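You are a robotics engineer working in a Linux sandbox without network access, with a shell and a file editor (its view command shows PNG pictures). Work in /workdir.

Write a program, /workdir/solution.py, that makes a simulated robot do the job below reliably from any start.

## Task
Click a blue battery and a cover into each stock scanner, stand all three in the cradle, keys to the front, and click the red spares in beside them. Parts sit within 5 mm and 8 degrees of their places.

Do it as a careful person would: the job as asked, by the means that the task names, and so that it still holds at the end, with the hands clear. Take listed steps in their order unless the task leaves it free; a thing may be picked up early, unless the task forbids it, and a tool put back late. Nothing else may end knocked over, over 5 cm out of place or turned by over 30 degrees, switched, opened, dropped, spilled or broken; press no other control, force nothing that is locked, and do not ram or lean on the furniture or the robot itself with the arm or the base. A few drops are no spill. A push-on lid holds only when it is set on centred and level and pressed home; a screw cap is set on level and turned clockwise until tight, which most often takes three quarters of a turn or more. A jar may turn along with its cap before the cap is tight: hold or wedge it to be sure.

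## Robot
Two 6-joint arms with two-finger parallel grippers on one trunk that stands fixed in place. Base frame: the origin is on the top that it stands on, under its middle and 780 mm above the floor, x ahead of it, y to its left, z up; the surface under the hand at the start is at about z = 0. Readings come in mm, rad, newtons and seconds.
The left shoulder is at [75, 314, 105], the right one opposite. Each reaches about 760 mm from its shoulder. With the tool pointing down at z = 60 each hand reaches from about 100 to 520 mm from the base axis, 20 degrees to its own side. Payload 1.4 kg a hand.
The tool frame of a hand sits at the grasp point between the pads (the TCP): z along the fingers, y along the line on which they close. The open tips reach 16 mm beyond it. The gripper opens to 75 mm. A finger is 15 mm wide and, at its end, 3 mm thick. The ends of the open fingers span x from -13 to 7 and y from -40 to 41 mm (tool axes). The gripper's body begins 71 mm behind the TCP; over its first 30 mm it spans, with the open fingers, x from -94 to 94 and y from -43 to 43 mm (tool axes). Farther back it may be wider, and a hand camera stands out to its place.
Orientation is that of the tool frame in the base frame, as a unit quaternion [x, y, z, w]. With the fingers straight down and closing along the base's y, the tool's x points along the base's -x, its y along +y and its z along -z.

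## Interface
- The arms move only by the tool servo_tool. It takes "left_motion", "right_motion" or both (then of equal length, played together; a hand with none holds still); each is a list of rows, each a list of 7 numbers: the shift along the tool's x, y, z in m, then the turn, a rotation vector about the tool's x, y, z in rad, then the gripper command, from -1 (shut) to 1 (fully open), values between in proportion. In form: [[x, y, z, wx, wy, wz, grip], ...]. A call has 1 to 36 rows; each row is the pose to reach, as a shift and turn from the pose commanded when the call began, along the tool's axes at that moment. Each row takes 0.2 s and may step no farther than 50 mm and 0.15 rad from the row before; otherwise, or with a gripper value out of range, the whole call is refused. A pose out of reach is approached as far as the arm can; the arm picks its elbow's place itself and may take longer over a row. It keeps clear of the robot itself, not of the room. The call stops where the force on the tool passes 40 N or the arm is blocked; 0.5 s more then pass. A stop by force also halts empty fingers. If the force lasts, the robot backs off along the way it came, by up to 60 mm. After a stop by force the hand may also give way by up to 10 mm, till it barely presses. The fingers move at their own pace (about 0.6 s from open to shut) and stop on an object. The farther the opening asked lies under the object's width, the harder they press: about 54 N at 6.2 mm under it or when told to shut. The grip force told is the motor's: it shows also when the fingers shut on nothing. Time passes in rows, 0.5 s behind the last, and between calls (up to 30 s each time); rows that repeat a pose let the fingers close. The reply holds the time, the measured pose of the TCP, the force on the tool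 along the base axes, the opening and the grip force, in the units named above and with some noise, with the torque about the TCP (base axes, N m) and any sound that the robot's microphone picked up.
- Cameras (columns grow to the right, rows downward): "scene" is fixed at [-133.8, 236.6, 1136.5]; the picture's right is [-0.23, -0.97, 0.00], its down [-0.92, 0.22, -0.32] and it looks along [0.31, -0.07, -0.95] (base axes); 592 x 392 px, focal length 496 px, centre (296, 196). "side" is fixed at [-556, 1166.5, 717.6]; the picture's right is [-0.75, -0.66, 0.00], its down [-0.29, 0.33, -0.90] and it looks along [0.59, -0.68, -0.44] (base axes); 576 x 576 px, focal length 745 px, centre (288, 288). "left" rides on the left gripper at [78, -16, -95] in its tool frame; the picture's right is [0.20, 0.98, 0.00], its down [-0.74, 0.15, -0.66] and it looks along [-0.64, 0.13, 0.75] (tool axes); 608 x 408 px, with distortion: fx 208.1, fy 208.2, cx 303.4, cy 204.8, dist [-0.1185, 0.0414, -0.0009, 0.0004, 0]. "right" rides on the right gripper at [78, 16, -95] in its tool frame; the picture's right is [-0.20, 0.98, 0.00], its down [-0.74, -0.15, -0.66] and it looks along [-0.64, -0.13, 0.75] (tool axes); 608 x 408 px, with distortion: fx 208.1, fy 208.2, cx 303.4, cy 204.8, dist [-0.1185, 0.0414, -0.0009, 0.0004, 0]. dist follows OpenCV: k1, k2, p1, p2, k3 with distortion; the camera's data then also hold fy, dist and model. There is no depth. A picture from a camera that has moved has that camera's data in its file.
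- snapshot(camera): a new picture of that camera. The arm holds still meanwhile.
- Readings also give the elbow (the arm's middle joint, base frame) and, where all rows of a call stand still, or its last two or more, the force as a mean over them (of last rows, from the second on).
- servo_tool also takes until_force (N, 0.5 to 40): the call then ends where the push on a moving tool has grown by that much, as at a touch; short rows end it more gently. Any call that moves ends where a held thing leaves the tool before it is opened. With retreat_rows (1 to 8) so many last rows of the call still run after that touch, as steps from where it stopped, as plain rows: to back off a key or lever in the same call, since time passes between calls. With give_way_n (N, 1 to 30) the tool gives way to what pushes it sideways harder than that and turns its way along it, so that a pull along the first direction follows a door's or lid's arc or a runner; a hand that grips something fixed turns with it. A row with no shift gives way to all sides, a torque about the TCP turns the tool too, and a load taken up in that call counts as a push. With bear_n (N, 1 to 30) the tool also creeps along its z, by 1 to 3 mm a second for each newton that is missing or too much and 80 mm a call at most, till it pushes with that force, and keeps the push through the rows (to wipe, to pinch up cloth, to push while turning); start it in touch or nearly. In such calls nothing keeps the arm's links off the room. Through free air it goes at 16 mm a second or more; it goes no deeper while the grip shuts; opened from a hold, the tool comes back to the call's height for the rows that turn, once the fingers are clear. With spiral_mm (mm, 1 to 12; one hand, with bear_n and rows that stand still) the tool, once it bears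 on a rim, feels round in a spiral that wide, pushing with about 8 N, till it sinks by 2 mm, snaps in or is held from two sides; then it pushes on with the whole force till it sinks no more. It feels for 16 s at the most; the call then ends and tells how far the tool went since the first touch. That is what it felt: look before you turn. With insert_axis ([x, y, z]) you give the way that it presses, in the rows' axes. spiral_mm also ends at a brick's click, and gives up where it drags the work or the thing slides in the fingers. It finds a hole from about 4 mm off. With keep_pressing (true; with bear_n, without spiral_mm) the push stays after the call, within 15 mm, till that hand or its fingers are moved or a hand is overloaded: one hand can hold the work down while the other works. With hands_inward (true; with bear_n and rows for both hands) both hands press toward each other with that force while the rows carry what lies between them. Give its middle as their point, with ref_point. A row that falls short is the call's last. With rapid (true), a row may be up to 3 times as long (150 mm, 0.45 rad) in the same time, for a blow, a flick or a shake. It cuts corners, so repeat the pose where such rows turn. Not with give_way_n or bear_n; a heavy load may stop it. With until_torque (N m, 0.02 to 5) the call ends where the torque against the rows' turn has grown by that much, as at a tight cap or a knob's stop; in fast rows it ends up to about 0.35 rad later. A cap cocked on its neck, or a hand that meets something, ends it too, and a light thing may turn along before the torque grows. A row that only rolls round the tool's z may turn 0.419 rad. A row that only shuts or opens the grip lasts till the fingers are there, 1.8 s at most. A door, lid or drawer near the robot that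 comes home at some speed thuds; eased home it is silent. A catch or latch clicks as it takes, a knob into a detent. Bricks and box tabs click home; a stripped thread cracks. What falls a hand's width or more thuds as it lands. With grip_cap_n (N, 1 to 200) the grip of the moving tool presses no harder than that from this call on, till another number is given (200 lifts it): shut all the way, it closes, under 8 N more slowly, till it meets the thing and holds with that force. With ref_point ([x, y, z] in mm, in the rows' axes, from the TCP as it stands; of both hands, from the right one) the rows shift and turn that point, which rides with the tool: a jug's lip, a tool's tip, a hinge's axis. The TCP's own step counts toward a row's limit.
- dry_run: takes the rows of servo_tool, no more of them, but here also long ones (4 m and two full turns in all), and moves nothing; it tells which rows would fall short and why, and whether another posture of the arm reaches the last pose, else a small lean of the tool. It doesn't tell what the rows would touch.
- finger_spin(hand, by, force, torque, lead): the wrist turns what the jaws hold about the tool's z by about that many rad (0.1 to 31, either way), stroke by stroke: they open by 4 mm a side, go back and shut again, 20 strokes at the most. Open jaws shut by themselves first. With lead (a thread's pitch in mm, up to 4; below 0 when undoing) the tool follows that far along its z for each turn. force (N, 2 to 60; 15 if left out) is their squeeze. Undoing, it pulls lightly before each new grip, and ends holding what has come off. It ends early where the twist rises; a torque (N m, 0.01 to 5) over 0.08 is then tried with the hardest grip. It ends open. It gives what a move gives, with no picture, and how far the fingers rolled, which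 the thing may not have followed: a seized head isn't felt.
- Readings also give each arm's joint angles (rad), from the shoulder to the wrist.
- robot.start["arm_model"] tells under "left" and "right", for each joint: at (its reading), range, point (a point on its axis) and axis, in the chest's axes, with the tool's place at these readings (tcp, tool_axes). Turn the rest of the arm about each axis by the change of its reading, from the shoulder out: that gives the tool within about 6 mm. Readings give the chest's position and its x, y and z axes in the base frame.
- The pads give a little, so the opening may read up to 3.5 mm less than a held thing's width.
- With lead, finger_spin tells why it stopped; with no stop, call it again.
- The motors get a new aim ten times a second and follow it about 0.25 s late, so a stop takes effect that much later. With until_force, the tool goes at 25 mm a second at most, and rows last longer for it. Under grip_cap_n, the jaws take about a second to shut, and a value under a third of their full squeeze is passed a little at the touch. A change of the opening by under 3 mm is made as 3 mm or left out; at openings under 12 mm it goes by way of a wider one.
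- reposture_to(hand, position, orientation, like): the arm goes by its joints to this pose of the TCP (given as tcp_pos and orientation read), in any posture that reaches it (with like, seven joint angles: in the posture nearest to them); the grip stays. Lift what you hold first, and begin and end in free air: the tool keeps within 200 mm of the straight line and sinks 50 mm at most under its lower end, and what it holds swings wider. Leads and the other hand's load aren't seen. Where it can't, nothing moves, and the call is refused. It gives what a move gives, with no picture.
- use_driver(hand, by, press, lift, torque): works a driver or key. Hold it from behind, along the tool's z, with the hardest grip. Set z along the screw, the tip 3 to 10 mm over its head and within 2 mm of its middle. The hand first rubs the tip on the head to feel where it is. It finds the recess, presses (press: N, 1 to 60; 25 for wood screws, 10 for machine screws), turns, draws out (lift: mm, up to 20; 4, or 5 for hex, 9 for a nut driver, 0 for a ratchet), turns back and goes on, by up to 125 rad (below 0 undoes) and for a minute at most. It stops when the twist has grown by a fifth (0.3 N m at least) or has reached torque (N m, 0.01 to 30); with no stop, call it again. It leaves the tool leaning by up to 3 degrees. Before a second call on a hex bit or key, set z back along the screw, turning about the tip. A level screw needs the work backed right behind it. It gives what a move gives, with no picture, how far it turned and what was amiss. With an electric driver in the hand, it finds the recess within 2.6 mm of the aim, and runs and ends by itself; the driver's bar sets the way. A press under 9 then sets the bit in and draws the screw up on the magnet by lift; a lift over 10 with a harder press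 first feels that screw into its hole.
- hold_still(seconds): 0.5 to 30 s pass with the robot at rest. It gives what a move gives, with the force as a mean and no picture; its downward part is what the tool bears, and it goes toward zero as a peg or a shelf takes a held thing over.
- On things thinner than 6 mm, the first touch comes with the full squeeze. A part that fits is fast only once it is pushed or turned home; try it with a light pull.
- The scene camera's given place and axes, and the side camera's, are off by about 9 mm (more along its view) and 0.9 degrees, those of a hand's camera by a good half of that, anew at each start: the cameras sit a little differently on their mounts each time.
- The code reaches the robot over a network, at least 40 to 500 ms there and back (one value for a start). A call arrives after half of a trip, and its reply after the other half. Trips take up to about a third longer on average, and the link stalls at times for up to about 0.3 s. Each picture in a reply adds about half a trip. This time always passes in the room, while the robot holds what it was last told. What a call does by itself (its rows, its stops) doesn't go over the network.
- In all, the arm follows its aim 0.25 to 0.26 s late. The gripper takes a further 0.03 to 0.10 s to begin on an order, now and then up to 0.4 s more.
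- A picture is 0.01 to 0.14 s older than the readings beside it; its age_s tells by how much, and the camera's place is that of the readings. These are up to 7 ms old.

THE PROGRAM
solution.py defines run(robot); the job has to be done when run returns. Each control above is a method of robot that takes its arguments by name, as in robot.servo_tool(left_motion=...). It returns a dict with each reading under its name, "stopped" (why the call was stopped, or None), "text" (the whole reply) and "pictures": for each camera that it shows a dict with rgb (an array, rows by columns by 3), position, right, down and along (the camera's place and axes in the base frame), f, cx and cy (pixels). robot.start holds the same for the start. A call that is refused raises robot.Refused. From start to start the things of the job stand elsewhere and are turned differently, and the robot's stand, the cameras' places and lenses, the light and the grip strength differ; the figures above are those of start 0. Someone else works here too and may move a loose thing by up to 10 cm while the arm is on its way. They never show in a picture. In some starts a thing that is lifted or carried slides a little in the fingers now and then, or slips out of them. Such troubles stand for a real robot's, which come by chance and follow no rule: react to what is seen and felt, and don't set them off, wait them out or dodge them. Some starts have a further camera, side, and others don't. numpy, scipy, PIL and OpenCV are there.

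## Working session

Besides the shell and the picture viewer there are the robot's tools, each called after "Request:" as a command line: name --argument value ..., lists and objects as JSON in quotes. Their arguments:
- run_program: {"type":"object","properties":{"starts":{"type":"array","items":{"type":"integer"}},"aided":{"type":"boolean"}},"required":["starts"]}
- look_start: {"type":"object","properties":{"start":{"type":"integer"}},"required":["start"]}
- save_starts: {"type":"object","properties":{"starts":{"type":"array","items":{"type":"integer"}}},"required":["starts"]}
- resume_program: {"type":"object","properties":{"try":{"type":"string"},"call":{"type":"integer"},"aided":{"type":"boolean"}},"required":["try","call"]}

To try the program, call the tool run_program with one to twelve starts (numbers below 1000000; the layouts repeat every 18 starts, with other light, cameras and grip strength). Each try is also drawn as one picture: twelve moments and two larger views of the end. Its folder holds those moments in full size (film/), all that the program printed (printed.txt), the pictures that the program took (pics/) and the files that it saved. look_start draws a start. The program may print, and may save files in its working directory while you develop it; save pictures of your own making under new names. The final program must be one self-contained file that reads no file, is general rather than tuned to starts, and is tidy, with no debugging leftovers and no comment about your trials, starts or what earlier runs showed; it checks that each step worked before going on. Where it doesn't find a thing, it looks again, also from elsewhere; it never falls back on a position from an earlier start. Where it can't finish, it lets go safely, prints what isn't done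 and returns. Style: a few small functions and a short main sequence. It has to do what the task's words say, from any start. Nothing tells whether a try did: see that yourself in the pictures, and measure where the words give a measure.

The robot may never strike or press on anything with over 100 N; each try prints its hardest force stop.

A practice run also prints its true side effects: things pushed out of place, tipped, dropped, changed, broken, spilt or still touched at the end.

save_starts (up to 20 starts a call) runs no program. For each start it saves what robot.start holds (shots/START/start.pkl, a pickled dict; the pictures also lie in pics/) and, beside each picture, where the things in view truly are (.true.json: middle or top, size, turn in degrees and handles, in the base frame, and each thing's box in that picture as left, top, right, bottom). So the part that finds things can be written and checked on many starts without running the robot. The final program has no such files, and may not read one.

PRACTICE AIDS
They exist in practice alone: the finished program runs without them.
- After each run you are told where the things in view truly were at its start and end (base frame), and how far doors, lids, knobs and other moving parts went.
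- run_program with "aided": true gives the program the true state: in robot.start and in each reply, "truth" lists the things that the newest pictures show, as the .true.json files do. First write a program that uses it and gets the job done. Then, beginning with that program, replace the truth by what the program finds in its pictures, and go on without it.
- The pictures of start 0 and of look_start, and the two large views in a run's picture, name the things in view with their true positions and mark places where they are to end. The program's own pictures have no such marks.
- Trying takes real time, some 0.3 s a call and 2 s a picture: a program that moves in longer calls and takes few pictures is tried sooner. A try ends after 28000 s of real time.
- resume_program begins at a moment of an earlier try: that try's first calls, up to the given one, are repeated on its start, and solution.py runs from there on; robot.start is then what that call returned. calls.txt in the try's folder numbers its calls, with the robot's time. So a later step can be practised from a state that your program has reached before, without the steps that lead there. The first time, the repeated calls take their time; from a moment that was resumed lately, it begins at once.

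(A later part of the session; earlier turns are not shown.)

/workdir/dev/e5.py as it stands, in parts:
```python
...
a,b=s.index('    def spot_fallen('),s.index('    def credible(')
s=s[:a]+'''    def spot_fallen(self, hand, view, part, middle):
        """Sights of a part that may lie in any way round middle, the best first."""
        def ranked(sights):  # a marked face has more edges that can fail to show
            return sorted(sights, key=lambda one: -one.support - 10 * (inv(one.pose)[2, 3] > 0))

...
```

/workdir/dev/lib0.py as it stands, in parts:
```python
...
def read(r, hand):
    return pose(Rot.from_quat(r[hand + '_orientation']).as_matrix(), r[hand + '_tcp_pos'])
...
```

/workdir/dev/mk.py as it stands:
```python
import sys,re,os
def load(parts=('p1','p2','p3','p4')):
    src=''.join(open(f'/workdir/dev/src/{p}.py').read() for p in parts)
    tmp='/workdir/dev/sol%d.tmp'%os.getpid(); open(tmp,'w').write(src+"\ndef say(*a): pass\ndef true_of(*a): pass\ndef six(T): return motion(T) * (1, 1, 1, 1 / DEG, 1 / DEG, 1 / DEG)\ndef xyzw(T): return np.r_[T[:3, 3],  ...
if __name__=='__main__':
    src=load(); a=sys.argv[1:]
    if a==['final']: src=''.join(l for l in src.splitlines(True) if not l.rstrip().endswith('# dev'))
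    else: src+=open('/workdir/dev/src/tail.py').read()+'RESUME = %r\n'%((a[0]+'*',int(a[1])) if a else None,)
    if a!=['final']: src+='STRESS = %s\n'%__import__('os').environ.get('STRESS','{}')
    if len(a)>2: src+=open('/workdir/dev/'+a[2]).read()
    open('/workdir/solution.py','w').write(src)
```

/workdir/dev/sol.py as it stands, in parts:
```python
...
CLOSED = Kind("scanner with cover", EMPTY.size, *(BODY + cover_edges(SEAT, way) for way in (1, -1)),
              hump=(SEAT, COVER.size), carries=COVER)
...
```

```bash
cd /workdir/dev; export PYTHONPATH=.:$PYTHONPATH OMP_NUM_THREADS=1; timeout 560 python3 t47.py '031_start5[4-9]' | cut -c1-330
```

```text
031_start54 1s l drags [-91.  30.   0.]; l drags [-92. -25.   0.]; rcr [477, -245] x0 y0 t20 r5; rcr [475, -162] x0 y0 t20 r5; rsr [208, -10] x15 y180 t0 r5; rsr [286, -9] x15 y180 t0 r5; rsr [130, -10] x15 y180 t0 r5; rre [389, -159] x0 y-90 t35 r5
031_start55 1s l drags [-91.  28.   0.]; l drags [-92. -26.   0.]; seat[5, 5, -2]; rcr [469, -297] x0 y180 t20 r5; rcr [466, -214] x0 y0 t20 r5; rsr [201, -61] x15 y180 t0 r5; rsr [279, -61] x15 y180 t0 r5; rsr [123, -61] x15 y180 t0 r5; rre [381, -211] x0 y-90 t35 r5
031_start56 1s l drags [-91.  28.   0.]; l drags [-89. -33.   0.]; rcr [465, -248] x0 y180 t20 r5; rcr [481, -164] x0 y0 t20 r5; rsr [201, -11] x15 y180 t0 r5; rsr [279, -10] x15 y180 t0 r5; rsr [123, -11] x15 y180 t0 r5; rre [376, -162] x0 y-90 t35 r5
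031_start57 1s l drags [-92.  26.   0.]; l drags [-91. -29.   0.]; rcr [468, -242] x0 y180 t20 r5; rcr [463, -159] x0 y0 t20 r5; rsr [201, -13] x15 y180 t0 r5; rsr [279, -11] x15 y180 t0 r5; rsr [123, -15] x15 y180 t0 r5; rre [377, -159] x0 y-90 t35 r5
031_start58 1s ler [193, 586] x20 y0 t0 r5; l drags [-91.  27.   0.]; l drags [-91. -28.   0.]; rcr [477, -246] x0 y0 t20 r5; rsr [205, -11] x15 y180 t0 r5; rsr [283, -9] x15 y180 t0 r5; rsr [127, -12] x15 y180 t0 r5; rre [388, -162] x0 y-90 t35 r5
031_start59 1s ler [434, 626] x0 y0 t10 r2; l drags [-91.  29.   0.]; rcr [471, -254] x0 y180 t20 r5; rcr [469, -171] x0 y0 t20 r5; rsr [204, -14] x15 y180 t0 r5; rsr [282, -14] x15 y180 t0 r5; rsr [126, -13] x15 y180 t0 r5; rre [385, -167] x0 y90 t35 r5
```

```bash
cd /workdir/dev; export PYTHONPATH=.:$PYTHONPATH; python3 mk.py final; python3 -m py_compile ../solution.py && echo compiles; wc ../solution.py; grep -n "say(\|# dev\|six(\|xyzw\|true_of\|open(\|pickle" ../solution.py; awk 'length>104' ../solution.py | wc -l; python3 -m pyflakes ../solution.py 2>&1 | head; grep -n "#" ../solution.py | cut -c1-140; cp -r src src_c11
```

```text
compiles
 1573  9553 74645 ../solution.py
4
python3.13: No module named pyflakes
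32:# ---------------------------------------------------------------- geometry
119:# ---------------------------------------------------------------- arms
232:        if miss > slack or np.sin(joints[4]) < .3:  # a wrist bent square swings about freely
368:# ---------------------------------------------------------------- what the parts look like
370:# Weights of red, green and blue. Those of a hue add up to zero.
557:# ---------------------------------------------------------------- pictures
604:        if inv(T)[2, 3] < SEAT[2] / 2:  # from its key side, a scanner hides what is on its back
747:# ---------------------------------------------------------------- the map
749:# The mast and the plates that the arms stand on, in the base frame.
752:# The instruction card, which leans back behind the cradle, in the cradle's frame.
754:# Room left for other things round the work, in the cradle's frame: behind, left and right.
952:        def ranked(sights):  # a marked face has more edges that can fail to show
957:        if kind is COVER:  # by their edges alone, gaps and shadows pass for covers
1091:# ---------------------------------------------------------------- handling
1096:# Places to lay things down and to hand a scanner over, in the cradle's frame.
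1100:# Bearing, radius and tilt of the places from which each hand looks for its parts.
1196:    for depth in (0, 7, 14):  # it may lie lower than it looks
1427:# ---------------------------------------------------------------- the job
```

```bash
cd /workdir; python3 - <<'EOF'
import ast,collections,re
s=open('solution.py').read(); t=ast.parse(s)
words=collections.Counter(re.findall(r'[A-Za-z_]\w*',s))
names={n.name for n in ast.walk(t) if isinstance(n,(ast.FunctionDef,ast.ClassDef))}|{n.id for n in ast.walk(t) if isinstance(n,ast.Name)}|{a.asname or a.name for n in ast.walk(t) if isinstance(n,(ast.Import,ast.ImportFrom)) for a in n.names}
import builtins
print([n for n in names if words[n]<2 and not hasattr(builtins,n)])
print([ (i+1,len(l)) for i,l in enumerate(s.splitlines()) if len(l)>102])
print(sorted(((n.end_lineno-n.lineno+1,n.name) for n in ast.walk(t) if isinstance(n,ast.FunctionDef)),reverse=True)[:8])
EOF
```

```text
['maximum_filter', 'run']
[(245, 103), (246, 106), (252, 103), (441, 105), (670, 104), (715, 103), (944, 103), (976, 105), (1074, 104), (1078, 110)]
[(49, 'route'), (31, 'observe'), (25, 'hand_over'), (24, 'refine'), (24, 'pick'), (23, 'take'), (22, 'lower'), (20, 'solve')]
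```

Request:
run_program --starts '[66,67,68,69,70,71,72,73,74,75,76,77]' --aided false

```text
start 66: the program ran to its end; ended at 1312 s after 717 calls; force stops 0; side effects: none; picture: runs/032_start66/film.png
truly, at the start (base frame, mm): stock scanner middle [425.0, 535.0, 21.0], turned -88.0 degrees; stock scanner middle [423.0, 635.0, 21.0], turned -93.0 degrees; stock scanner middle [285.0, 583.0, 21.0], turned 0.0 degrees; scanner battery middle [202.0, -173.0, 15.0], turned -104.0 degrees; scanner battery middle [219.0, -240.0, 15.0], turned -94.0 degrees; scanner battery middle [299.0, -160.0, 15.0], turned -88.0 degrees; spare battery middle [301.0, -240.0, 18.0], turned -92.0 degrees; spare battery middle [381.0, -160.0, 18.0], turned -85.0 degrees; battery cover middle [381.0, -245.0, 17.0], turned -90.0 degrees; battery cover middle [482.0, -173.0, 17.0], turned -109.0 degrees; battery cover middle [469.0, -245.0, 17.0], turned -90.0 degrees; rubber stamp middle [250.0, -320.0, 39.0], turned -90.0 degrees; price checker middle [612.0, -345.0, 104.0], turned -90.0 degrees; price checker switch middle [610.0, -338.0, 210.0], slid to 0.0 (shut 0.0, open 14.0); block of goods-in forms middle [265.0, -460.0, 5.0], turned -90.0 degrees; scanner cradle middle [243.0, 270.0, 30.0], turned -90.0 degrees
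truly, at the end (base frame, mm): stock scanner middle [249.0, 330.0, 95.0], turned -90.0 degrees; stock scanner middle [250.0, 257.0, 95.0], turned -90.0 degrees; stock scanner middle [246.0, 406.0, 95.0], turned -90.0 degrees; scanner battery middle [265.0, 257.0, 106.0], turned 90.0 degrees; scanner battery middle [264.0, 330.0, 106.0], turned 90.0 degrees; scanner battery middle [261.0, 406.0, 107.0], turned 90.0 degrees; spare battery middle [243.0, 121.0, 30.0], turned 90.0 degrees; spare battery middle [243.0, 183.0, 30.0], turned -90.0 degrees; battery cover middle [266.0, 330.0, 106.0], turned 90.0 degrees; battery cover middle [267.0, 257.0, 106.0], turned 90.0 degrees; battery cover middle [263.0, 406.0, 107.0], turned 90.0 degrees; rubber stamp middle [250.0, -320.0, 39.0], turned -90.0 degrees; block of goods-in forms middle [265.0, -460.0, 5.0], turned -90.0 degrees; scanner cradle middle [243.0, 271.0, 30.0], turned -90.0 degrees; price checker switch middle [610.0, -338.0, 210.0], slid to 0.0 (shut 0.0, open 14.0); price checker middle [612.0, -345.0, 104.0], turned -90.0 degrees
truly, parts that move: price checker switch slides from 0 (shut) to 14 (open) mm: 0 at the start, 0 to 0 on the way, 0 at the end; ticket printer switch slides from 0 (shut) to 14 (open) mm: 0 at the start, 0 to 0 on the way, 0 at the end; flip lid turns from 0 (shut) to 165 (open) degrees: -0 at the start, -0 to -0 on the way, 0 at the end; kitchen scale tare button slides from 0 (shut) to 2 (open) mm: -0 at the start, -0 to -0 on the way, -0 at the end; flip lid turns from 0 (shut) to 165 (open) degrees: 0 at the start, 0 to 0 on the way, 0 at the end; flip lid turns from 0 (shut) to 165 (open) degrees: 0 at the start, 0 to 0 on the way, 0 at the end; top drawer unit drawer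 slides from 0 (shut) to 455 (open) mm: 0 at the start, 0 to 0 on the way, 0 at the end
lay_out: the empty scanner is not in the fingers
add_spare: the red spare does not click
add_spare: the red spare does not click
All done.

start 67: the program ran to its end; ended at 2081 s after 1132 calls; force stops 1, the hardest at 50 N; side effects: none; picture: runs/032_start67/film.png
truly, at the start (base frame, mm): stock scanner middle [425.0, 535.0, 21.0], turned -88.0 degrees; stock scanner middle [423.0, 635.0, 21.0], turned -93.0 degrees; stock scanner middle [242.0, 568.0, 21.0], turned 150.0 degrees; scanner battery middle [217.0, -160.0, 15.0], turned -87.0 degrees; scanner battery middle [219.0, -240.0, 15.0], turned -94.0 degrees; scanner battery middle [299.0, -160.0, 15.0], turned -88.0 degrees; spare battery middle [301.0, -240.0, 18.0], turned -92.0 degrees; spare battery middle [381.0, -160.0, 18.0], turned -85.0 degrees; battery cover middle [381.0, -245.0, 17.0], turned -90.0 degrees; battery cover middle [450.0, -157.0, 17.0], turned -179.0 degrees; battery cover middle [469.0, -245.0, 17.0], turned -90.0 degrees; rubber stamp middle [250.0, -320.0, 39.0], turned -90.0 degrees; price checker middle [612.0, -345.0, 104.0], turned -90.0 degrees; scanner cradle middle [243.0, 270.0, 30.0], turned -90.0 degrees; block of goods-in forms middle [265.0, -460.0, 5.0], turned -90.0 degrees; ticket printer switch middle [525.0, -524.0, 103.0], slid to 0.0 (shut 0.0, open 14.0)
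truly, at the end (base frame, mm): stock scanner middle [247.0, 333.0, 95.0], turned -90.0 degrees; stock scanner middle [251.0, 259.0, 95.0], turned -90.0 degrees; stock scanner middle [246.0, 408.0, 95.0], turned -90.0 degrees; scanner battery middle [261.0, 408.0, 107.0], turned 90.0 degrees; scanner battery middle [261.0, 333.0, 107.0], turned 90.0 degrees; spare battery middle [244.0, 123.0, 30.0], turned 90.0 degrees; spare battery middle [200.0, -23.0, 18.0], turned -123.0 degrees; battery cover middle [263.0, 333.0, 107.0], turned 90.0 degrees; battery cover middle [274.0, 259.0, 101.0], turned 87.0 degrees; battery cover middle [263.0, 408.0, 107.0], turned 90.0 degrees; rubber stamp middle [250.0, -320.0, 39.0], turned -90.0 degrees; block of goods-in forms middle [265.0, -460.0, 5.0], turned -90.0 degrees; scanner cradle middle [244.0, 273.0, 30.0], turned -90.0 degrees; price checker switch middle [610.0, -338.0, 210.0], slid to 0.0 (shut 0.0, open 14.0); price checker middle [612.0, -345.0, 104.0], turned -90.0 degrees; lab beaker middle [395.0, 725.0, 48.0], turned -180.0 degrees
truly, parts that move: ticket printer switch slides from 0 (shut) to 14 (open) mm: 0 at the start, 0 to 0 on the way, 0 at the end; price checker switch slides from 0 (shut) to 14 (open) mm: 0 at the start, 0 to 0 on the way, 0 at the end; flip lid turns from 0 (shut) to 165 (open) degrees: -0 at the start, -0 to -0 on the way, 0 at the end; kitchen scale tare button slides from 0 (shut) to 2 (open) mm: -0 at the start, -0 to -0 on the way, -0 at the end; flip lid turns from 0 (shut) to 165 (open) degrees: 0 at the start, 0 to 0 on the way, 0 at the end; flip lid turns from 0 (shut) to 165 (open) degrees: 0 at the start, 0 to 0 on the way, 0 at the end; top drawer unit drawer slides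 from 0 (shut) to 455 (open) mm: 0 at the start, 0 to 0 on the way, 0 at the end
lay_out: the empty scanner is not in the fingers
fit: the blue battery is not in the fingers
fit: the blue battery is not in the fingers
fit: the blue battery is not in the fingers
fit: the blue battery is not in the fingers
add_spare: the red spare does not click
add_spare: the red spare is not in the fingers
add_spare: the red spare does not click
add_spare: the red spare does not click
add_spare: the red spare is not in the fingers
add_spare: the red spare is not in the fingers
add_spare: the red spare does not click
add_spare: the red spare does not click
add_spare: the red spare does not click
add_spare: the red spare does not click
add_spare: the red spare does not click
add_spare: the red spare does not click
Not done: add_spare

start 68: the program ran to its end; ended at 1138 s after 649 calls; force stops 0; side effects: none; picture: runs/032_start68/film.png
truly, at the start (base frame, mm): stock scanner middle [425.0, 535.0, 21.0], turned -88.0 degrees; stock scanner middle [423.0, 635.0, 21.0], turned -93.0 degrees; stock scanner middle [263.0, 585.0, 21.0], turned -89.0 degrees; scanner battery middle [217.0, -160.0, 15.0], turned -87.0 degrees; scanner battery middle [226.0, -229.0, 15.0], turned 24.0 degrees; scanner battery middle [293.0, -174.0, 15.0], turned -14.0 degrees; spare battery middle [301.0, -240.0, 18.0], turned -92.0 degrees; spare battery middle [381.0, -160.0, 18.0], turned -85.0 degrees; battery cover middle [381.0, -245.0, 17.0], turned -90.0 degrees; battery cover middle [467.0, -162.0, 17.0], turned -90.0 degrees; battery cover middle [469.0, -245.0, 17.0], turned -90.0 degrees; rubber stamp middle [250.0, -320.0, 39.0], turned -90.0 degrees; price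 checker middle [612.0, -345.0, 104.0], turned -90.0 degrees; block of goods-in forms middle [265.0, -460.0, 5.0], turned -90.0 degrees; scanner cradle middle [243.0, 270.0, 30.0], turned -90.0 degrees; ticket printer switch middle [525.0, -524.0, 103.0], slid to 0.0 (shut 0.0, open 14.0)
truly, at the end (base frame, mm): stock scanner middle [248.0, 330.0, 95.0], turned -90.0 degrees; stock scanner middle [245.0, 255.0, 95.0], turned -90.0 degrees; stock scanner middle [246.0, 404.0, 95.0], turned -90.0 degrees; scanner battery middle [261.0, 404.0, 107.0], turned 90.0 degrees; scanner battery middle [260.0, 255.0, 107.0], turned 90.0 degrees; spare battery middle [243.0, 120.0, 30.0], turned 90.0 degrees; spare battery middle [243.0, 182.0, 30.0], turned -90.0 degrees; battery cover middle [266.0, 330.0, 106.0], turned 90.0 degrees; battery cover middle [262.0, 255.0, 107.0], turned 90.0 degrees; battery cover middle [263.0, 404.0, 107.0], turned 90.0 degrees; rubber stamp middle [250.0, -320.0, 39.0], turned -90.0 degrees; block of goods-in forms middle [265.0, -460.0, 5.0], turned -90.0 degrees; scanner cradle middle [243.0, 270.0, 30.0], turned -90.0 degrees; price checker switch middle [610.0, -338.0, 210.0], slid to 0.0 (shut 0.0, open 14.0); price checker middle [612.0, -345.0, 104.0], turned -90.0 degrees; lab beaker middle [395.0, 725.0, 48.0], turned -180.0 degrees
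truly, parts that move: ticket printer switch slides from 0 (shut) to 14 (open) mm: 0 at the start, 0 to 0 on the way, 0 at the end; price checker switch slides from 0 (shut) to 14 (open) mm: 0 at the start, 0 to 0 on the way, 0 at the end; flip lid turns from 0 (shut) to 165 (open) degrees: -0 at the start, -0 to -0 on the way, 0 at the end; kitchen scale tare button slides from 0 (shut) to 2 (open) mm: -0 at the start, -0 to -0 on the way, -0 at the end; flip lid turns from 0 (shut) to 165 (open) degrees: 0 at the start, 0 to 0 on the way, 0 at the end; flip lid turns from 0 (shut) to 165 (open) degrees: 0 at the start, 0 to 0 on the way, 0 at the end; top drawer unit drawer slides from 0 (shut) to 455 (open) mm: 0 at the start, 0 to 0 on the way, 0 at the end
All done.

start 69: the program ran to its end; ended at 1069 s after 667 calls; force stops 0; side effects: none; picture: runs/032_start69/film.png
truly, at the start (base frame, mm): stock scanner middle [425.0, 535.0, 21.0], turned -88.0 degrees; stock scanner middle [423.0, 635.0, 21.0], turned -93.0 degrees; stock scanner middle [225.0, 590.0, 21.0], turned -10.0 degrees; scanner battery middle [202.0, -162.0, 15.0], turned 42.0 degrees; scanner battery middle [219.0, -240.0, 15.0], turned -94.0 degrees; scanner battery middle [299.0, -160.0, 15.0], turned -88.0 degrees; spare battery middle [301.0, -240.0, 18.0], turned -92.0 degrees; spare battery middle [381.0, -160.0, 18.0], turned -85.0 degrees; battery cover middle [381.0, -245.0, 17.0], turned -90.0 degrees; battery cover middle [467.0, -162.0, 17.0], turned -90.0 degrees; battery cover middle [469.0, -245.0, 17.0], turned -90.0 degrees; rubber stamp middle [250.0, -320.0, 39.0], turned -90.0 degrees; price checker middle [612.0, -345.0, 104.0],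 turned -90.0 degrees; block of goods-in forms middle [265.0, -460.0, 5.0], turned -90.0 degrees; scanner cradle middle [243.0, 270.0, 30.0], turned -90.0 degrees; ticket printer switch middle [525.0, -524.0, 103.0], slid to 0.0 (shut 0.0, open 14.0)
truly, at the end (base frame, mm): stock scanner middle [250.0, 330.0, 95.0], turned -90.0 degrees; stock scanner middle [245.0, 255.0, 95.0], turned -91.0 degrees; stock scanner middle [250.0, 405.0, 95.0], turned -90.0 degrees; scanner battery middle [265.0, 330.0, 106.0], turned -90.0 degrees; scanner battery middle [265.0, 405.0, 106.0], turned 90.0 degrees; scanner battery middle [260.0, 255.0, 107.0], turned 89.0 degrees; spare battery middle [243.0, 120.0, 30.0], turned 90.0 degrees; spare battery middle [243.0, 182.0, 30.0], turned -90.0 degrees; battery cover middle [267.0, 330.0, 106.0], turned 90.0 degrees; battery cover middle [262.0, 255.0, 107.0], turned 89.0 degrees; battery cover middle [267.0, 405.0, 106.0], turned 90.0 degrees; rubber stamp middle [250.0, -320.0, 39.0], turned -90.0 degrees; block of goods-in forms middle [265.0, -460.0, 5.0], turned -90.0 degrees; scanner cradle middle [243.0, 270.0, 30.0], turned -90.0 degrees; price checker switch middle [610.0, -338.0, 210.0], slid to 0.0 (shut 0.0, open 14.0); price checker middle [612.0, -345.0, 104.0], turned -90.0 degrees
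truly, parts that move: ticket printer switch slides from 0 (shut) to 14 (open) mm: 0 at the start, 0 to 0 on the way, 0 at the end; price checker switch slides from 0 (shut) to 14 (open) mm: 0 at the start, 0 to 0 on the way, 0 at the end; flip lid turns from 0 (shut) to 165 (open) degrees: -0 at the start, -0 to -0 on the way, 0 at the end; kitchen scale tare button slides from 0 (shut) to 2 (open) mm: -0 at the start, -0 to -0 on the way, -0 at the end; flip lid turns from 0 (shut) to 165 (open) degrees: 0 at the start, 0 to 0 on the way, 0 at the end; flip lid turns from 0 (shut) to 165 (open) degrees: 0 at the start, 0 to 0 on the way, 0 at the end; top drawer unit drawer slides from 0 (shut) to 455 (open) mm: 0 at the start, 0 to 0 on the way, 0 at the end
All done.

start 70: the program ran to its end; ended at 1026 s after 623 calls; force stops 0; side effects: none; picture: runs/032_start70/film.png
truly, at the start (base frame, mm): stock scanner middle [425.0, 535.0, 21.0], turned -88.0 degrees; stock scanner middle [423.0, 635.0, 21.0], turned -93.0 degrees; stock scanner middle [226.0, 572.0, 21.0], turned -37.0 degrees; scanner battery middle [217.0, -160.0, 15.0], turned -87.0 degrees; scanner battery middle [219.0, -240.0, 15.0], turned -94.0 degrees; scanner battery middle [299.0, -160.0, 15.0], turned -88.0 degrees; spare battery middle [301.0, -240.0, 18.0], turned -92.0 degrees; spare battery middle [381.0, -160.0, 18.0], turned -85.0 degrees; battery cover middle [381.0, -245.0, 17.0], turned -90.0 degrees; battery cover middle [467.0, -162.0, 17.0], turned -90.0 degrees; battery cover middle [469.0, -245.0, 17.0], turned -90.0 degrees; rubber stamp middle [250.0, -320.0, 39.0], turned -90.0 degrees; price checker middle [612.0, -345.0, 104.0],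 turned -90.0 degrees; block of goods-in forms middle [265.0, -460.0, 5.0], turned -90.0 degrees; scanner cradle middle [243.0, 270.0, 30.0], turned -90.0 degrees; ticket printer switch middle [525.0, -524.0, 103.0], slid to 0.0 (shut 0.0, open 14.0)
truly, at the end (base frame, mm): stock scanner middle [249.0, 329.0, 95.0], turned -90.0 degrees; stock scanner middle [250.0, 256.0, 95.0], turned -90.0 degrees; stock scanner middle [246.0, 404.0, 95.0], turned -90.0 degrees; scanner battery middle [260.0, 404.0, 107.0], turned 90.0 degrees; scanner battery middle [265.0, 256.0, 106.0], turned 90.0 degrees; scanner battery middle [264.0, 329.0, 106.0], turned 90.0 degrees; spare battery middle [243.0, 120.0, 30.0], turned 90.0 degrees; spare battery middle [243.0, 182.0, 30.0], turned -90.0 degrees; battery cover middle [266.0, 329.0, 106.0], turned 90.0 degrees; battery cover middle [267.0, 256.0, 106.0], turned 90.0 degrees; battery cover middle [262.0, 404.0, 107.0], turned 90.0 degrees; rubber stamp middle [250.0, -320.0, 39.0], turned -90.0 degrees; block of goods-in forms middle [265.0, -460.0, 5.0], turned -90.0 degrees; scanner cradle middle [243.0, 270.0, 30.0], turned -90.0 degrees; ticket printer switch middle [525.0, -524.0, 103.0], slid to 0.0 (shut 0.0, open 14.0); price checker switch middle [610.0, -338.0, 210.0], slid to 0.0 (shut 0.0, open 14.0)
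truly, parts that move: ticket printer switch slides from 0 (shut) to 14 (open) mm: 0 at the start, 0 to 0 on the way, 0 at the end; price checker switch slides from 0 (shut) to 14 (open) mm: 0 at the start, 0 to 0 on the way, 0 at the end; flip lid turns from 0 (shut) to 165 (open) degrees: -0 at the start, -0 to -0 on the way, 0 at the end; kitchen scale tare button slides from 0 (shut) to 2 (open) mm: -0 at the start, -0 to -0 on the way, -0 at the end; flip lid turns from 0 (shut) to 165 (open) degrees: 0 at the start, 0 to 0 on the way, 0 at the end; flip lid turns from 0 (shut) to 165 (open) degrees: 0 at the start, 0 to 0 on the way, 0 at the end
All done.

start 71: the program ran to its end; ended at 1136 s after 678 calls; force stops 0; side effects: none; picture: runs/032_start71/film.png
truly, at the start (base frame, mm): stock scanner middle [425.0, 535.0, 21.0], turned -88.0 degrees; stock scanner middle [423.0, 635.0, 21.0], turned -93.0 degrees; stock scanner middle [204.0, 595.0, 21.0], turned -78.0 degrees; scanner battery middle [217.0, -160.0, 15.0], turned -87.0 degrees; scanner battery middle [218.0, -226.0, 15.0], turned 166.0 degrees; scanner battery middle [299.0, -160.0, 15.0], turned -88.0 degrees; spare battery middle [301.0, -240.0, 18.0], turned -92.0 degrees; spare battery middle [381.0, -160.0, 18.0], turned -85.0 degrees; battery cover middle [381.0, -245.0, 17.0], turned -90.0 degrees; battery cover middle [467.0, -162.0, 17.0], turned -90.0 degrees; battery cover middle [469.0, -245.0, 17.0], turned -90.0 degrees; rubber stamp middle [250.0, -320.0, 39.0], turned -90.0 degrees; price checker middle [612.0, -345.0, 104.0], turned -90.0 degrees; block of goods-in forms middle [265.0, -460.0, 5.0], turned -90.0 degrees; scanner cradle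 middle [243.0, 270.0, 30.0], turned -90.0 degrees; ticket printer switch middle [525.0, -524.0, 103.0], slid to 0.0 (shut 0.0, open 14.0)
truly, at the end (base frame, mm): stock scanner middle [245.0, 331.0, 95.0], turned -90.0 degrees; stock scanner middle [250.0, 256.0, 95.0], turned -90.0 degrees; stock scanner middle [250.0, 405.0, 95.0], turned -90.0 degrees; scanner battery middle [266.0, 256.0, 106.0], turned 90.0 degrees; scanner battery middle [260.0, 331.0, 107.0], turned -90.0 degrees; spare battery middle [243.0, 120.0, 30.0], turned 90.0 degrees; spare battery middle [243.0, 182.0, 30.0], turned -90.0 degrees; battery cover middle [262.0, 331.0, 107.0], turned 90.0 degrees; battery cover middle [268.0, 256.0, 106.0], turned 90.0 degrees; battery cover middle [267.0, 405.0, 106.0], turned 90.0 degrees; rubber stamp middle [250.0, -320.0, 39.0], turned -90.0 degrees; block of goods-in forms middle [265.0, -460.0, 5.0], turned -90.0 degrees; scanner cradle middle [243.0, 270.0, 30.0], turned -90.0 degrees; price checker switch middle [610.0, -338.0, 210.0], slid to 0.0 (shut 0.0, open 14.0); price checker middle [612.0, -345.0, 104.0], turned -90.0 degrees; lab beaker middle [395.0, 725.0, 48.0], turned -180.0 degrees
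truly, parts that move: ticket printer switch slides from 0 (shut) to 14 (open) mm: 0 at the start, 0 to 0 on the way, 0 at the end; price checker switch slides from 0 (shut) to 14 (open) mm: 0 at the start, 0 to 0 on the way, 0 at the end; flip lid turns from 0 (shut) to 165 (open) degrees: 0 at the start, 0 to 0 on the way, 0 at the end; flip lid turns from 0 (shut) to 165 (open) degrees: 0 at the start, 0 to 0 on the way, 0 at the end; kitchen scale tare button slides from 0 (shut) to 2 (open) mm: -0 at the start, -0 to -0 on the way, -0 at the end; flip lid turns from 0 (shut) to 165 (open) degrees: 0 at the start, 0 to 0 on the way, 0 at the end; top drawer unit drawer slides from 0 (shut) to 455 (open) mm: 0 at the start, 0 to 0 on the way, 0 at the end
lay_out: the empty scanner is not in the fingers
fit: the blue battery does not click
All done.

start 72: the program ran to its end; ended at 1237 s after 669 calls; force stops 0; side effects: none; picture: runs/032_start72/film.png
truly, at the start (base frame, mm): stock scanner middle [425.0, 535.0, 21.0], turned -88.0 degrees; stock scanner middle [423.0, 635.0, 21.0], turned -93.0 degrees; stock scanner middle [204.0, 570.0, 21.0], turned -84.0 degrees; scanner battery middle [217.0, -160.0, 15.0], turned -87.0 degrees; scanner battery middle [219.0, -240.0, 15.0], turned -94.0 degrees; scanner battery middle [291.0, -174.0, 15.0], turned 49.0 degrees; spare battery middle [301.0, -240.0, 18.0], turned -92.0 degrees; spare battery middle [381.0, -160.0, 18.0], turned -85.0 degrees; battery cover middle [381.0, -245.0, 17.0], turned -90.0 degrees; battery cover middle [467.0, -162.0, 17.0], turned -90.0 degrees; battery cover middle [469.0, -245.0, 17.0], turned -90.0 degrees; rubber stamp middle [250.0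, -320.0, 39.0], turned -90.0 degrees; price checker middle [612.0, -345.0, 104.0], turned -90.0 degrees; block of goods-in forms middle [265.0, -460.0, 5.0], turned -90.0 degrees; scanner cradle middle [243.0, 270.0, 30.0], turned -90.0 degrees; ticket printer switch middle [525.0, -524.0, 103.0], slid to 0.0 (shut 0.0, open 14.0)
truly, at the end (base frame, mm): stock scanner middle [248.0, 331.0, 95.0], turned -90.0 degrees; stock scanner middle [246.0, 256.0, 95.0], turned -90.0 degrees; stock scanner middle [246.0, 405.0, 95.0], turned -90.0 degrees; scanner battery middle [263.0, 331.0, 107.0], turned 90.0 degrees; scanner battery middle [261.0, 256.0, 107.0], turned 90.0 degrees; scanner battery middle [260.0, 405.0, 107.0], turned 90.0 degrees; spare battery middle [243.0, 120.0, 30.0], turned 90.0 degrees; spare battery middle [243.0, 182.0, 30.0], turned -91.0 degrees; battery cover middle [265.0, 331.0, 107.0], turned 90.0 degrees; battery cover middle [263.0, 256.0, 107.0], turned 90.0 degrees; battery cover middle [262.0, 405.0, 107.0], turned 90.0 degrees; rubber stamp middle [250.0, -320.0, 39.0], turned -90.0 degrees; block of goods-in forms middle [265.0, -460.0, 5.0], turned -90.0 degrees; scanner cradle middle [243.0, 270.0, 30.0], turned -90.0 degrees; price checker switch middle [610.0, -338.0, 210.0], slid to 0.0 (shut 0.0, open 14.0); price checker middle [612.0, -345.0, 104.0], turned -90.0 degrees
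truly, parts that move: ticket printer switch slides from 0 (shut) to 14 (open) mm: 0 at the start, 0 to 0 on the way, 0 at the end; price checker switch slides from 0 (shut) to 14 (open) mm: 0 at the start, 0 to 0 on the way, 0 at the end; flip lid turns from 0 (shut) to 165 (open) degrees: -0 at the start, -0 to -0 on the way, 0 at the end; flip lid turns from 0 (shut) to 165 (open) degrees: 0 at the start, 0 to 0 on the way, 0 at the end; flip lid turns from 0 (shut) to 165 (open) degrees: 0 at the start, 0 to 0 on the way, 0 at the end; kitchen scale tare button slides from 0 (shut) to 2 (open) mm: -0 at the start, -0 to -0 on the way, -0 at the end; top drawer unit drawer slides from 0 (shut) to 455 (open) mm: 0 at the start, 0 to 0 on the way, 0 at the end
add_spare: the red spare does not click
All done.

start 73: the program ran to its end; ended at 1116 s after 668 calls; force stops 0; side effects: none; picture: runs/032_start73/film.png
truly, at the start (base frame, mm): stock scanner middle [425.0, 485.0, 21.0], turned -88.0 degrees; stock scanner middle [423.0, 585.0, 21.0], turned -93.0 degrees; stock scanner middle [207.0, 516.0, 21.0], turned 53.0 degrees; scanner battery middle [217.0, -210.0, 15.0], turned -87.0 degrees; scanner battery middle [219.0, -290.0, 15.0], turned -94.0 degrees; scanner battery middle [281.0, -229.0, 15.0], turned 8.0 degrees; spare battery middle [301.0, -290.0, 18.0], turned -92.0 degrees; spare battery middle [381.0, -210.0, 18.0], turned -85.0 degrees; battery cover middle [381.0, -295.0, 17.0], turned -90.0 degrees; battery cover middle [467.0, -212.0, 17.0], turned -90.0 degrees; battery cover middle [469.0, -295.0, 17.0], turned -90.0 degrees; scanner cradle middle [243.0, 220.0, 30.0], turned -90.0 degrees; leaflet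 middle [430.0, 224.0, 133.0], turned -89.0 degrees; kit board middle [345.0, 150.0, 4.0], turned -90.0 degrees; rubber stamp middle [250.0, -370.0, 39.0], turned -90.0 degrees; price checker middle [612.0, -395.0, 104.0], turned -90.0 degrees
truly, at the end (base frame, mm): stock scanner middle [248.0, 280.0, 95.0], turned -90.0 degrees; stock scanner middle [245.0, 205.0, 95.0], turned -91.0 degrees; stock scanner middle [246.0, 354.0, 95.0], turned -90.0 degrees; scanner battery middle [261.0, 354.0, 107.0], turned 90.0 degrees; scanner battery middle [260.0, 204.0, 107.0], turned 89.0 degrees; scanner battery middle [263.0, 280.0, 107.0], turned 90.0 degrees; spare battery middle [243.0, 70.0, 30.0], turned -90.0 degrees; spare battery middle [243.0, 132.0, 30.0], turned -90.0 degrees; battery cover middle [265.0, 280.0, 107.0], turned 90.0 degrees; battery cover middle [262.0, 204.0, 107.0], turned 89.0 degrees; battery cover middle [263.0, 354.0, 107.0], turned 90.0 degrees; rubber stamp middle [250.0, -370.0, 39.0], turned -90.0 degrees; block of goods-in forms middle [265.0, -510.0, 5.0], turned -90.0 degrees; lab beaker middle [395.0, 675.0, 48.0], turned -180.0 degrees; scanner cradle middle [243.0, 220.0, 30.0], turned -90.0 degrees; price checker switch middle [610.0, -388.0, 210.0], slid to 0.0 (shut 0.0, open 14.0)
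truly, parts that move: price checker switch slides from 0 (shut) to 14 (open) mm: 0 at the start, 0 to 0 on the way, 0 at the end; flip lid turns from 0 (shut) to 165 (open) degrees: -0 at the start, -0 to -0 on the way, -0 at the end; flip lid turns from 0 (shut) to 165 (open) degrees: -0 at the start, -0 to -0 on the way, -0 at the end; kitchen scale tare button slides from 0 (shut) to 2 (open) mm: -0 at the start, -0 to -0 on the way, -0 at the end; flip lid turns from 0 (shut) to 165 (open) degrees: 0 at the start, 0 to 0 on the way, 0 at the end; flip lid turns from 0 (shut) to 165 (open) degrees: 0 at the start, 0 to 0 on the way, 0 at the end; flip lid turns from 0 (shut) to 165 (open) degrees: 0 at the start, 0 to 0 on the way, 0 at the end
fit: the fingers do not get round the cover
fit: the fingers do not get round the cover
fit: the fingers do not get round the cover
fit: the fingers do not get round the cover
fit: the fingers do not get round the cover
All done.

start 74: the program ran to its end; ended at 1203 s after 710 calls; force stops 0; side effects: none; picture: runs/032_start74/film.png
truly, at the start (base frame, mm): stock scanner middle [425.0, 535.0, 21.0], turned -88.0 degrees; stock scanner middle [400.0, 636.0, 21.0], turned -89.0 degrees; stock scanner middle [252.0, 602.0, 21.0], turned -4.0 degrees; scanner battery middle [229.0, -144.0, 15.0], turned 19.0 degrees; scanner battery middle [219.0, -240.0, 15.0], turned -94.0 degrees; scanner battery middle [299.0, -160.0, 15.0], turned -88.0 degrees; spare battery middle [301.0, -240.0, 18.0], turned -92.0 degrees; spare battery middle [381.0, -160.0, 18.0], turned -85.0 degrees; battery cover middle [381.0, -245.0, 17.0], turned -90.0 degrees; battery cover middle [486.0, -162.0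, 17.0], turned 119.0 degrees; battery cover middle [469.0, -245.0, 17.0], turned -90.0 degrees; rubber stamp middle [250.0, -320.0, 39.0], turned -90.0 degrees; price checker middle [612.0, -345.0, 104.0], turned -90.0 degrees; block of goods-in forms middle [265.0, -460.0, 5.0], turned -90.0 degrees; scanner cradle middle [243.0, 270.0, 30.0], turned -90.0 degrees; ticket printer switch middle [525.0, -524.0, 103.0], slid to 0.0 (shut 0.0, open 14.0)
truly, at the end (base frame, mm): stock scanner middle [248.0, 330.0, 95.0], turned -90.0 degrees; stock scanner middle [250.0, 256.0, 95.0], turned -90.0 degrees; stock scanner middle [246.0, 404.0, 95.0], turned -90.0 degrees; scanner battery middle [265.0, 256.0, 106.0], turned -90.0 degrees; scanner battery middle [261.0, 404.0, 107.0], turned 90.0 degrees; scanner battery middle [263.0, 330.0, 107.0], turned 90.0 degrees; spare battery middle [243.0, 120.0, 30.0], turned -90.0 degrees; spare battery middle [243.0, 182.0, 30.0], turned -90.0 degrees; battery cover middle [265.0, 330.0, 107.0], turned 90.0 degrees; battery cover middle [267.0, 256.0, 106.0], turned -90.0 degrees; battery cover middle [263.0, 404.0, 107.0], turned 90.0 degrees; rubber stamp middle [250.0, -320.0, 39.0], turned -90.0 degrees; block of goods-in forms middle [265.0, -460.0, 5.0], turned -90.0 degrees; scanner cradle middle [243.0, 270.0, 30.0], turned -90.0 degrees; price checker switch middle [610.0, -338.0, 210.0], slid to 0.0 (shut 0.0, open 14.0); price checker middle [612.0, -345.0, 104.0], turned -90.0 degrees
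truly, parts that move: ticket printer switch slides from 0 (shut) to 14 (open) mm: 0 at the start, 0 to 0 on the way, 0 at the end; price checker switch slides from 0 (shut) to 14 (open) mm: 0 at the start, 0 to 0 on the way, 0 at the end; flip lid turns from 0 (shut) to 165 (open) degrees: -0 at the start, -0 to -0 on the way, 0 at the end; flip lid turns from 0 (shut) to 165 (open) degrees: -0 at the start, -0 to -0 on the way, -0 at the end; flip lid turns from 0 (shut) to 165 (open) degrees: -0 at the start, -0 to -0 on the way, -0 at the end; kitchen scale tare button slides from 0 (shut) to 2 (open) mm: -0 at the start, -0 to -0 on the way, -0 at the end; flip lid turns from 0 (shut) to 165 (open) degrees: 0 at the start, 0 to 0 on the way, 0 at the end; flip lid turns from 0 (shut) to 165 (open) degrees: 0 at the start, 0 to 0 on the way, 0 at the end
lay_out: the empty scanner is not in the fingers
lay_out: the empty scanner is not in the fingers
stand: the scanner with cover is not in the fingers
All done.

start 75: the program ran to its end; ended at 1121 s after 582 calls; force stops 0; side effects: none; picture: runs/032_start75/film.png
truly, at the start (base frame, mm): stock scanner middle [425.0, 535.0, 21.0], turned -88.0 degrees; stock scanner middle [423.0, 635.0, 21.0], turned -93.0 degrees; stock scanner middle [263.0, 585.0, 21.0], turned -89.0 degrees; scanner battery middle [217.0, -160.0, 15.0], turned -87.0 degrees; scanner battery middle [219.0, -240.0, 15.0], turned -94.0 degrees; scanner battery middle [299.0, -160.0, 15.0], turned -88.0 degrees; spare battery middle [301.0, -240.0, 18.0], turned -92.0 degrees; spare battery middle [381.0, -160.0, 18.0], turned -85.0 degrees; battery cover middle [381.0, -245.0, 17.0], turned -90.0 degrees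; battery cover middle [467.0, -162.0, 17.0], turned -90.0 degrees; battery cover middle [469.0, -245.0, 17.0], turned -90.0 degrees; rubber stamp middle [250.0, -320.0, 39.0], turned -90.0 degrees; price checker middle [612.0, -345.0, 104.0], turned -90.0 degrees; scanner cradle middle [243.0, 270.0, 30.0], turned -90.0 degrees; block of goods-in forms middle [265.0, -460.0, 5.0], turned -90.0 degrees; ticket printer switch middle [525.0, -524.0, 103.0], slid to 0.0 (shut 0.0, open 14.0)
truly, at the end (base frame, mm): stock scanner middle [246.0, 330.0, 95.0], turned -90.0 degrees; stock scanner middle [117.0, 50.0, 28.0], turned 6.0 degrees; stock scanner middle [248.0, 406.0, 95.0], turned -90.0 degrees; scanner battery middle [261.0, 330.0, 107.0], turned 90.0 degrees; scanner battery middle [263.0, 406.0, 107.0], turned -90.0 degrees; spare battery middle [301.0, -240.0, 18.0], turned -92.0 degrees; spare battery middle [381.0, -160.0, 18.0], turned -85.0 degrees; battery cover middle [263.0, 330.0, 107.0], turned 90.0 degrees; battery cover middle [99.0, 61.0, 25.0], turned -175.0 degrees; battery cover middle [265.0, 406.0, 107.0], turned 90.0 degrees; rubber stamp middle [250.0, -320.0, 39.0], turned -90.0 degrees; block of goods-in forms middle [265.0, -460.0, 5.0], turned -90.0 degrees; scanner cradle middle [243.0, 270.0, 30.0], turned -90.0 degrees; price checker middle [612.0, -345.0, 104.0], turned -90.0 degrees; lab beaker middle [395.0, 725.0, 48.0], turned -180.0 degrees; kit board middle [345.0, 200.0, 4.0], turned -90.0 degrees
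truly, parts that move: ticket printer switch slides from 0 (shut) to 14 (open) mm: 0 at the start, 0 to 0 on the way, 0 at the end; price checker switch slides from 0 (shut) to 14 (open) mm: 0 at the start, 0 to 0 on the way, 0 at the end; flip lid turns from 0 (shut) to 165 (open) degrees: -0 at the start, -0 to -0 on the way, 0 at the end; kitchen scale tare button slides from 0 (shut) to 2 (open) mm: -0 at the start, -0 to -0 on the way, -0 at the end; top drawer unit drawer slides from 0 (shut) to 455 (open) mm: 0 at the start, 0 to 0 on the way, 0 at the end
fit: the blue battery is not in the fingers
stand: the scanner with cover is not in the fingers
stand: the right arm has no room where it should go
stand: the right arm has no room where it should go
stand: the right arm has no room where it should go
stand: the right arm has no room where it should go
stand: the right arm has no room where it should go
stand: the right arm has no room where it should go
stand: the right arm has no room where it should go
stand: the right arm has no room where it should go
stand: the right arm has no room where it should go
stand: the right arm has no room where it should go
stand: the right arm has no room where it should go
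Not done: stand, add_spare, add_spare

start 76: the program ran to its end; ended at 1415 s after 716 calls; force stops 0; side effects: none; picture: runs/032_start76/film.png
truly, at the start (base frame, mm): stock scanner middle [425.0, 535.0, 21.0], turned -88.0 degrees; stock scanner middle [423.0, 635.0, 21.0], turned -93.0 degrees; stock scanner middle [208.0, 576.0, 21.0], turned -149.0 degrees; scanner battery middle [228.0, -149.0, 15.0], turned 92.0 degrees; scanner battery middle [206.0, -241.0, 15.0], turned -31.0 degrees; scanner battery middle [299.0, -160.0, 15.0], turned -88.0 degrees; spare battery middle [301.0, -240.0, 18.0], turned -92.0 degrees; spare battery middle [381.0, -160.0, 18.0], turned -85.0 degrees; battery cover middle [389.0, -243.0, 17.0], turned 11.0 degrees; battery cover middle [482.0, -151.0, 17.0], turned 27.0 degrees; battery cover middle [469.0, -245.0, 17.0], turned -90.0 degrees; rubber stamp middle [250.0, -320.0, 39.0], turned -90.0 degrees; price checker middle [612.0, -345.0, 104.0], turned -90.0 degrees; price checker switch middle [610.0, -338.0, 210.0], slid to 0.0 (shut 0.0, open 14.0); scanner cradle middle [243.0, 270.0, 30.0], turned -90.0 degrees; block of goods-in forms middle [265.0, -460.0, 5.0], turned -90.0 degrees
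truly, at the end (base frame, mm): stock scanner middle [246.0, 256.0, 95.0], turned -90.0 degrees; stock scanner middle [246.0, 405.0, 95.0], turned -90.0 degrees; stock scanner middle [248.0, 330.0, 95.0], turned -90.0 degrees; scanner battery middle [263.0, 330.0, 107.0], turned -90.0 degrees; scanner battery middle [261.0, 256.0, 107.0], turned 90.0 degrees; scanner battery middle [261.0, 405.0, 107.0], turned 90.0 degrees; spare battery middle [243.0, 120.0, 30.0], turned 90.0 degrees; spare battery middle [243.0, 182.0, 30.0], turned -90.0 degrees; battery cover middle [263.0, 256.0, 107.0], turned -90.0 degrees; battery cover middle [263.0, 405.0, 107.0], turned 90.0 degrees; battery cover middle [265.0, 330.0, 107.0], turned 90.0 degrees; rubber stamp middle [250.0, -320.0, 39.0], turned -90.0 degrees; block of goods-in forms middle [265.0, -460.0, 5.0], turned -90.0 degrees; scanner cradle middle [243.0, 270.0, 30.0], turned -90.0 degrees; lab beaker middle [395.0, 725.0, 48.0], turned -180.0 degrees; price checker switch middle [610.0, -338.0, 210.0], slid to 0.0 (shut 0.0, open 14.0)
truly, parts that move: price checker switch slides from 0 (shut) to 14 (open) mm: 0 at the start, 0 to 0 on the way, 0 at the end; ticket printer switch slides from 0 (shut) to 14 (open) mm: 0 at the start, 0 to 0 on the way, 0 at the end; flip lid turns from 0 (shut) to 165 (open) degrees: -0 at the start, -0 to -0 on the way, 0 at the end; kitchen scale tare button slides from 0 (shut) to 2 (open) mm: -0 at the start, -0 to -0 on the way, -0 at the end; flip lid turns from 0 (shut) to 165 (open) degrees: 0 at the start, 0 to 0 on the way, 0 at the end; flip lid turns from 0 (shut) to 165 (open) degrees: 0 at the start, 0 to 0 on the way, 0 at the end; top drawer unit drawer slides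 from 0 (shut) to 455 (open) mm: 0 at the start, 0 to 0 on the way, 0 at the end
fit: the cover does not click
All done.

start 77: the program ran to its end; ended at 1359 s after 796 calls; force stops 0; side effects: none; picture: runs/032_start77/film.png
truly, at the start (base frame, mm): stock scanner middle [425.0, 535.0, 21.0], turned -88.0 degrees; stock scanner middle [423.0, 635.0, 21.0], turned -93.0 degrees; stock scanner middle [203.0, 600.0, 21.0], turned -48.0 degrees; scanner battery middle [217.0, -160.0, 15.0], turned -87.0 degrees; scanner battery middle [229.0, -236.0, 15.0], turned -150.0 degrees; scanner battery middle [303.0, -170.0, 15.0], turned 87.0 degrees; spare battery middle [301.0, -240.0, 18.0], turned -92.0 degrees; spare battery middle [381.0, -160.0, 18.0], turned -85.0 degrees; battery cover middle [381.0, -245.0, 17.0], turned -90.0 degrees; battery cover middle [467.0, -162.0, 17.0], turned -90.0 degrees; battery cover middle [469.0, -245.0, 17.0], turned -90.0 degrees; rubber stamp middle [250.0, -320.0, 39.0], turned -90.0 degrees; price checker middle [612.0, -345.0, 104.0], turned -90.0 degrees; block of goods-in forms middle [265.0, -460.0, 5.0], turned -90.0 degrees; scanner cradle middle [243.0, 270.0, 30.0], turned -90.0 degrees; ticket printer switch middle [525.0, -524.0, 103.0], slid to 0.0 (shut 0.0, open 14.0)
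truly, at the end (base frame, mm): stock scanner middle [250.0, 256.0, 95.0], turned -90.0 degrees; stock scanner middle [246.0, 330.0, 95.0], turned -90.0 degrees; stock scanner middle [246.0, 406.0, 95.0], turned -90.0 degrees; scanner battery middle [260.0, 406.0, 107.0], turned -90.0 degrees; scanner battery middle [265.0, 256.0, 106.0], turned -90.0 degrees; scanner battery middle [260.0, 330.0, 107.0], turned -90.0 degrees; spare battery middle [243.0, 121.0, 30.0], turned 90.0 degrees; spare battery middle [243.0, 183.0, 30.0], turned -90.0 degrees; battery cover middle [267.0, 256.0, 106.0], turned 90.0 degrees; battery cover middle [262.0, 330.0, 107.0], turned 90.0 degrees; battery cover middle [262.0, 406.0, 107.0], turned 90.0 degrees; rubber stamp middle [250.0, -320.0, 39.0], turned -90.0 degrees; block of goods-in forms middle [265.0, -460.0, 5.0], turned -90.0 degrees; scanner cradle middle [243.0, 271.0, 30.0], turned -90.0 degrees; price checker switch middle [610.0, -338.0, 210.0], slid to 0.0 (shut 0.0, open 14.0); price checker middle [612.0, -345.0, 104.0], turned -90.0 degrees
truly, parts that move: ticket printer switch slides from 0 (shut) to 14 (open) mm: 0 at the start, 0 to 0 on the way, 0 at the end; price checker switch slides from 0 (shut) to 14 (open) mm: 0 at the start, 0 to 0 on the way, 0 at the end; flip lid turns from 0 (shut) to 165 (open) degrees: -0 at the start, -0 to -0 on the way, 0 at the end; flip lid turns from 0 (shut) to 165 (open) degrees: -0 at the start, -0 to -0 on the way, -0 at the end; flip lid turns from 0 (shut) to 165 (open) degrees: -0 at the start, -0 to -0 on the way, -0 at the end; kitchen scale tare button slides from 0 (shut) to 2 (open) mm: -0 at the start, -0 to -0 on the way, -0 at the end; flip lid turns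 from 0 (shut) to 165 (open) degrees: 0 at the start, 0 to 0 on the way, 0 at the end; flip lid turns from 0 (shut) to 165 (open) degrees: 0 at the start, 0 to 0 on the way, 0 at the end
lay_out: the empty scanner is not in the fingers
fit: the blue battery is not in the fingers
add_spare: the red spare does not click
All done.
```

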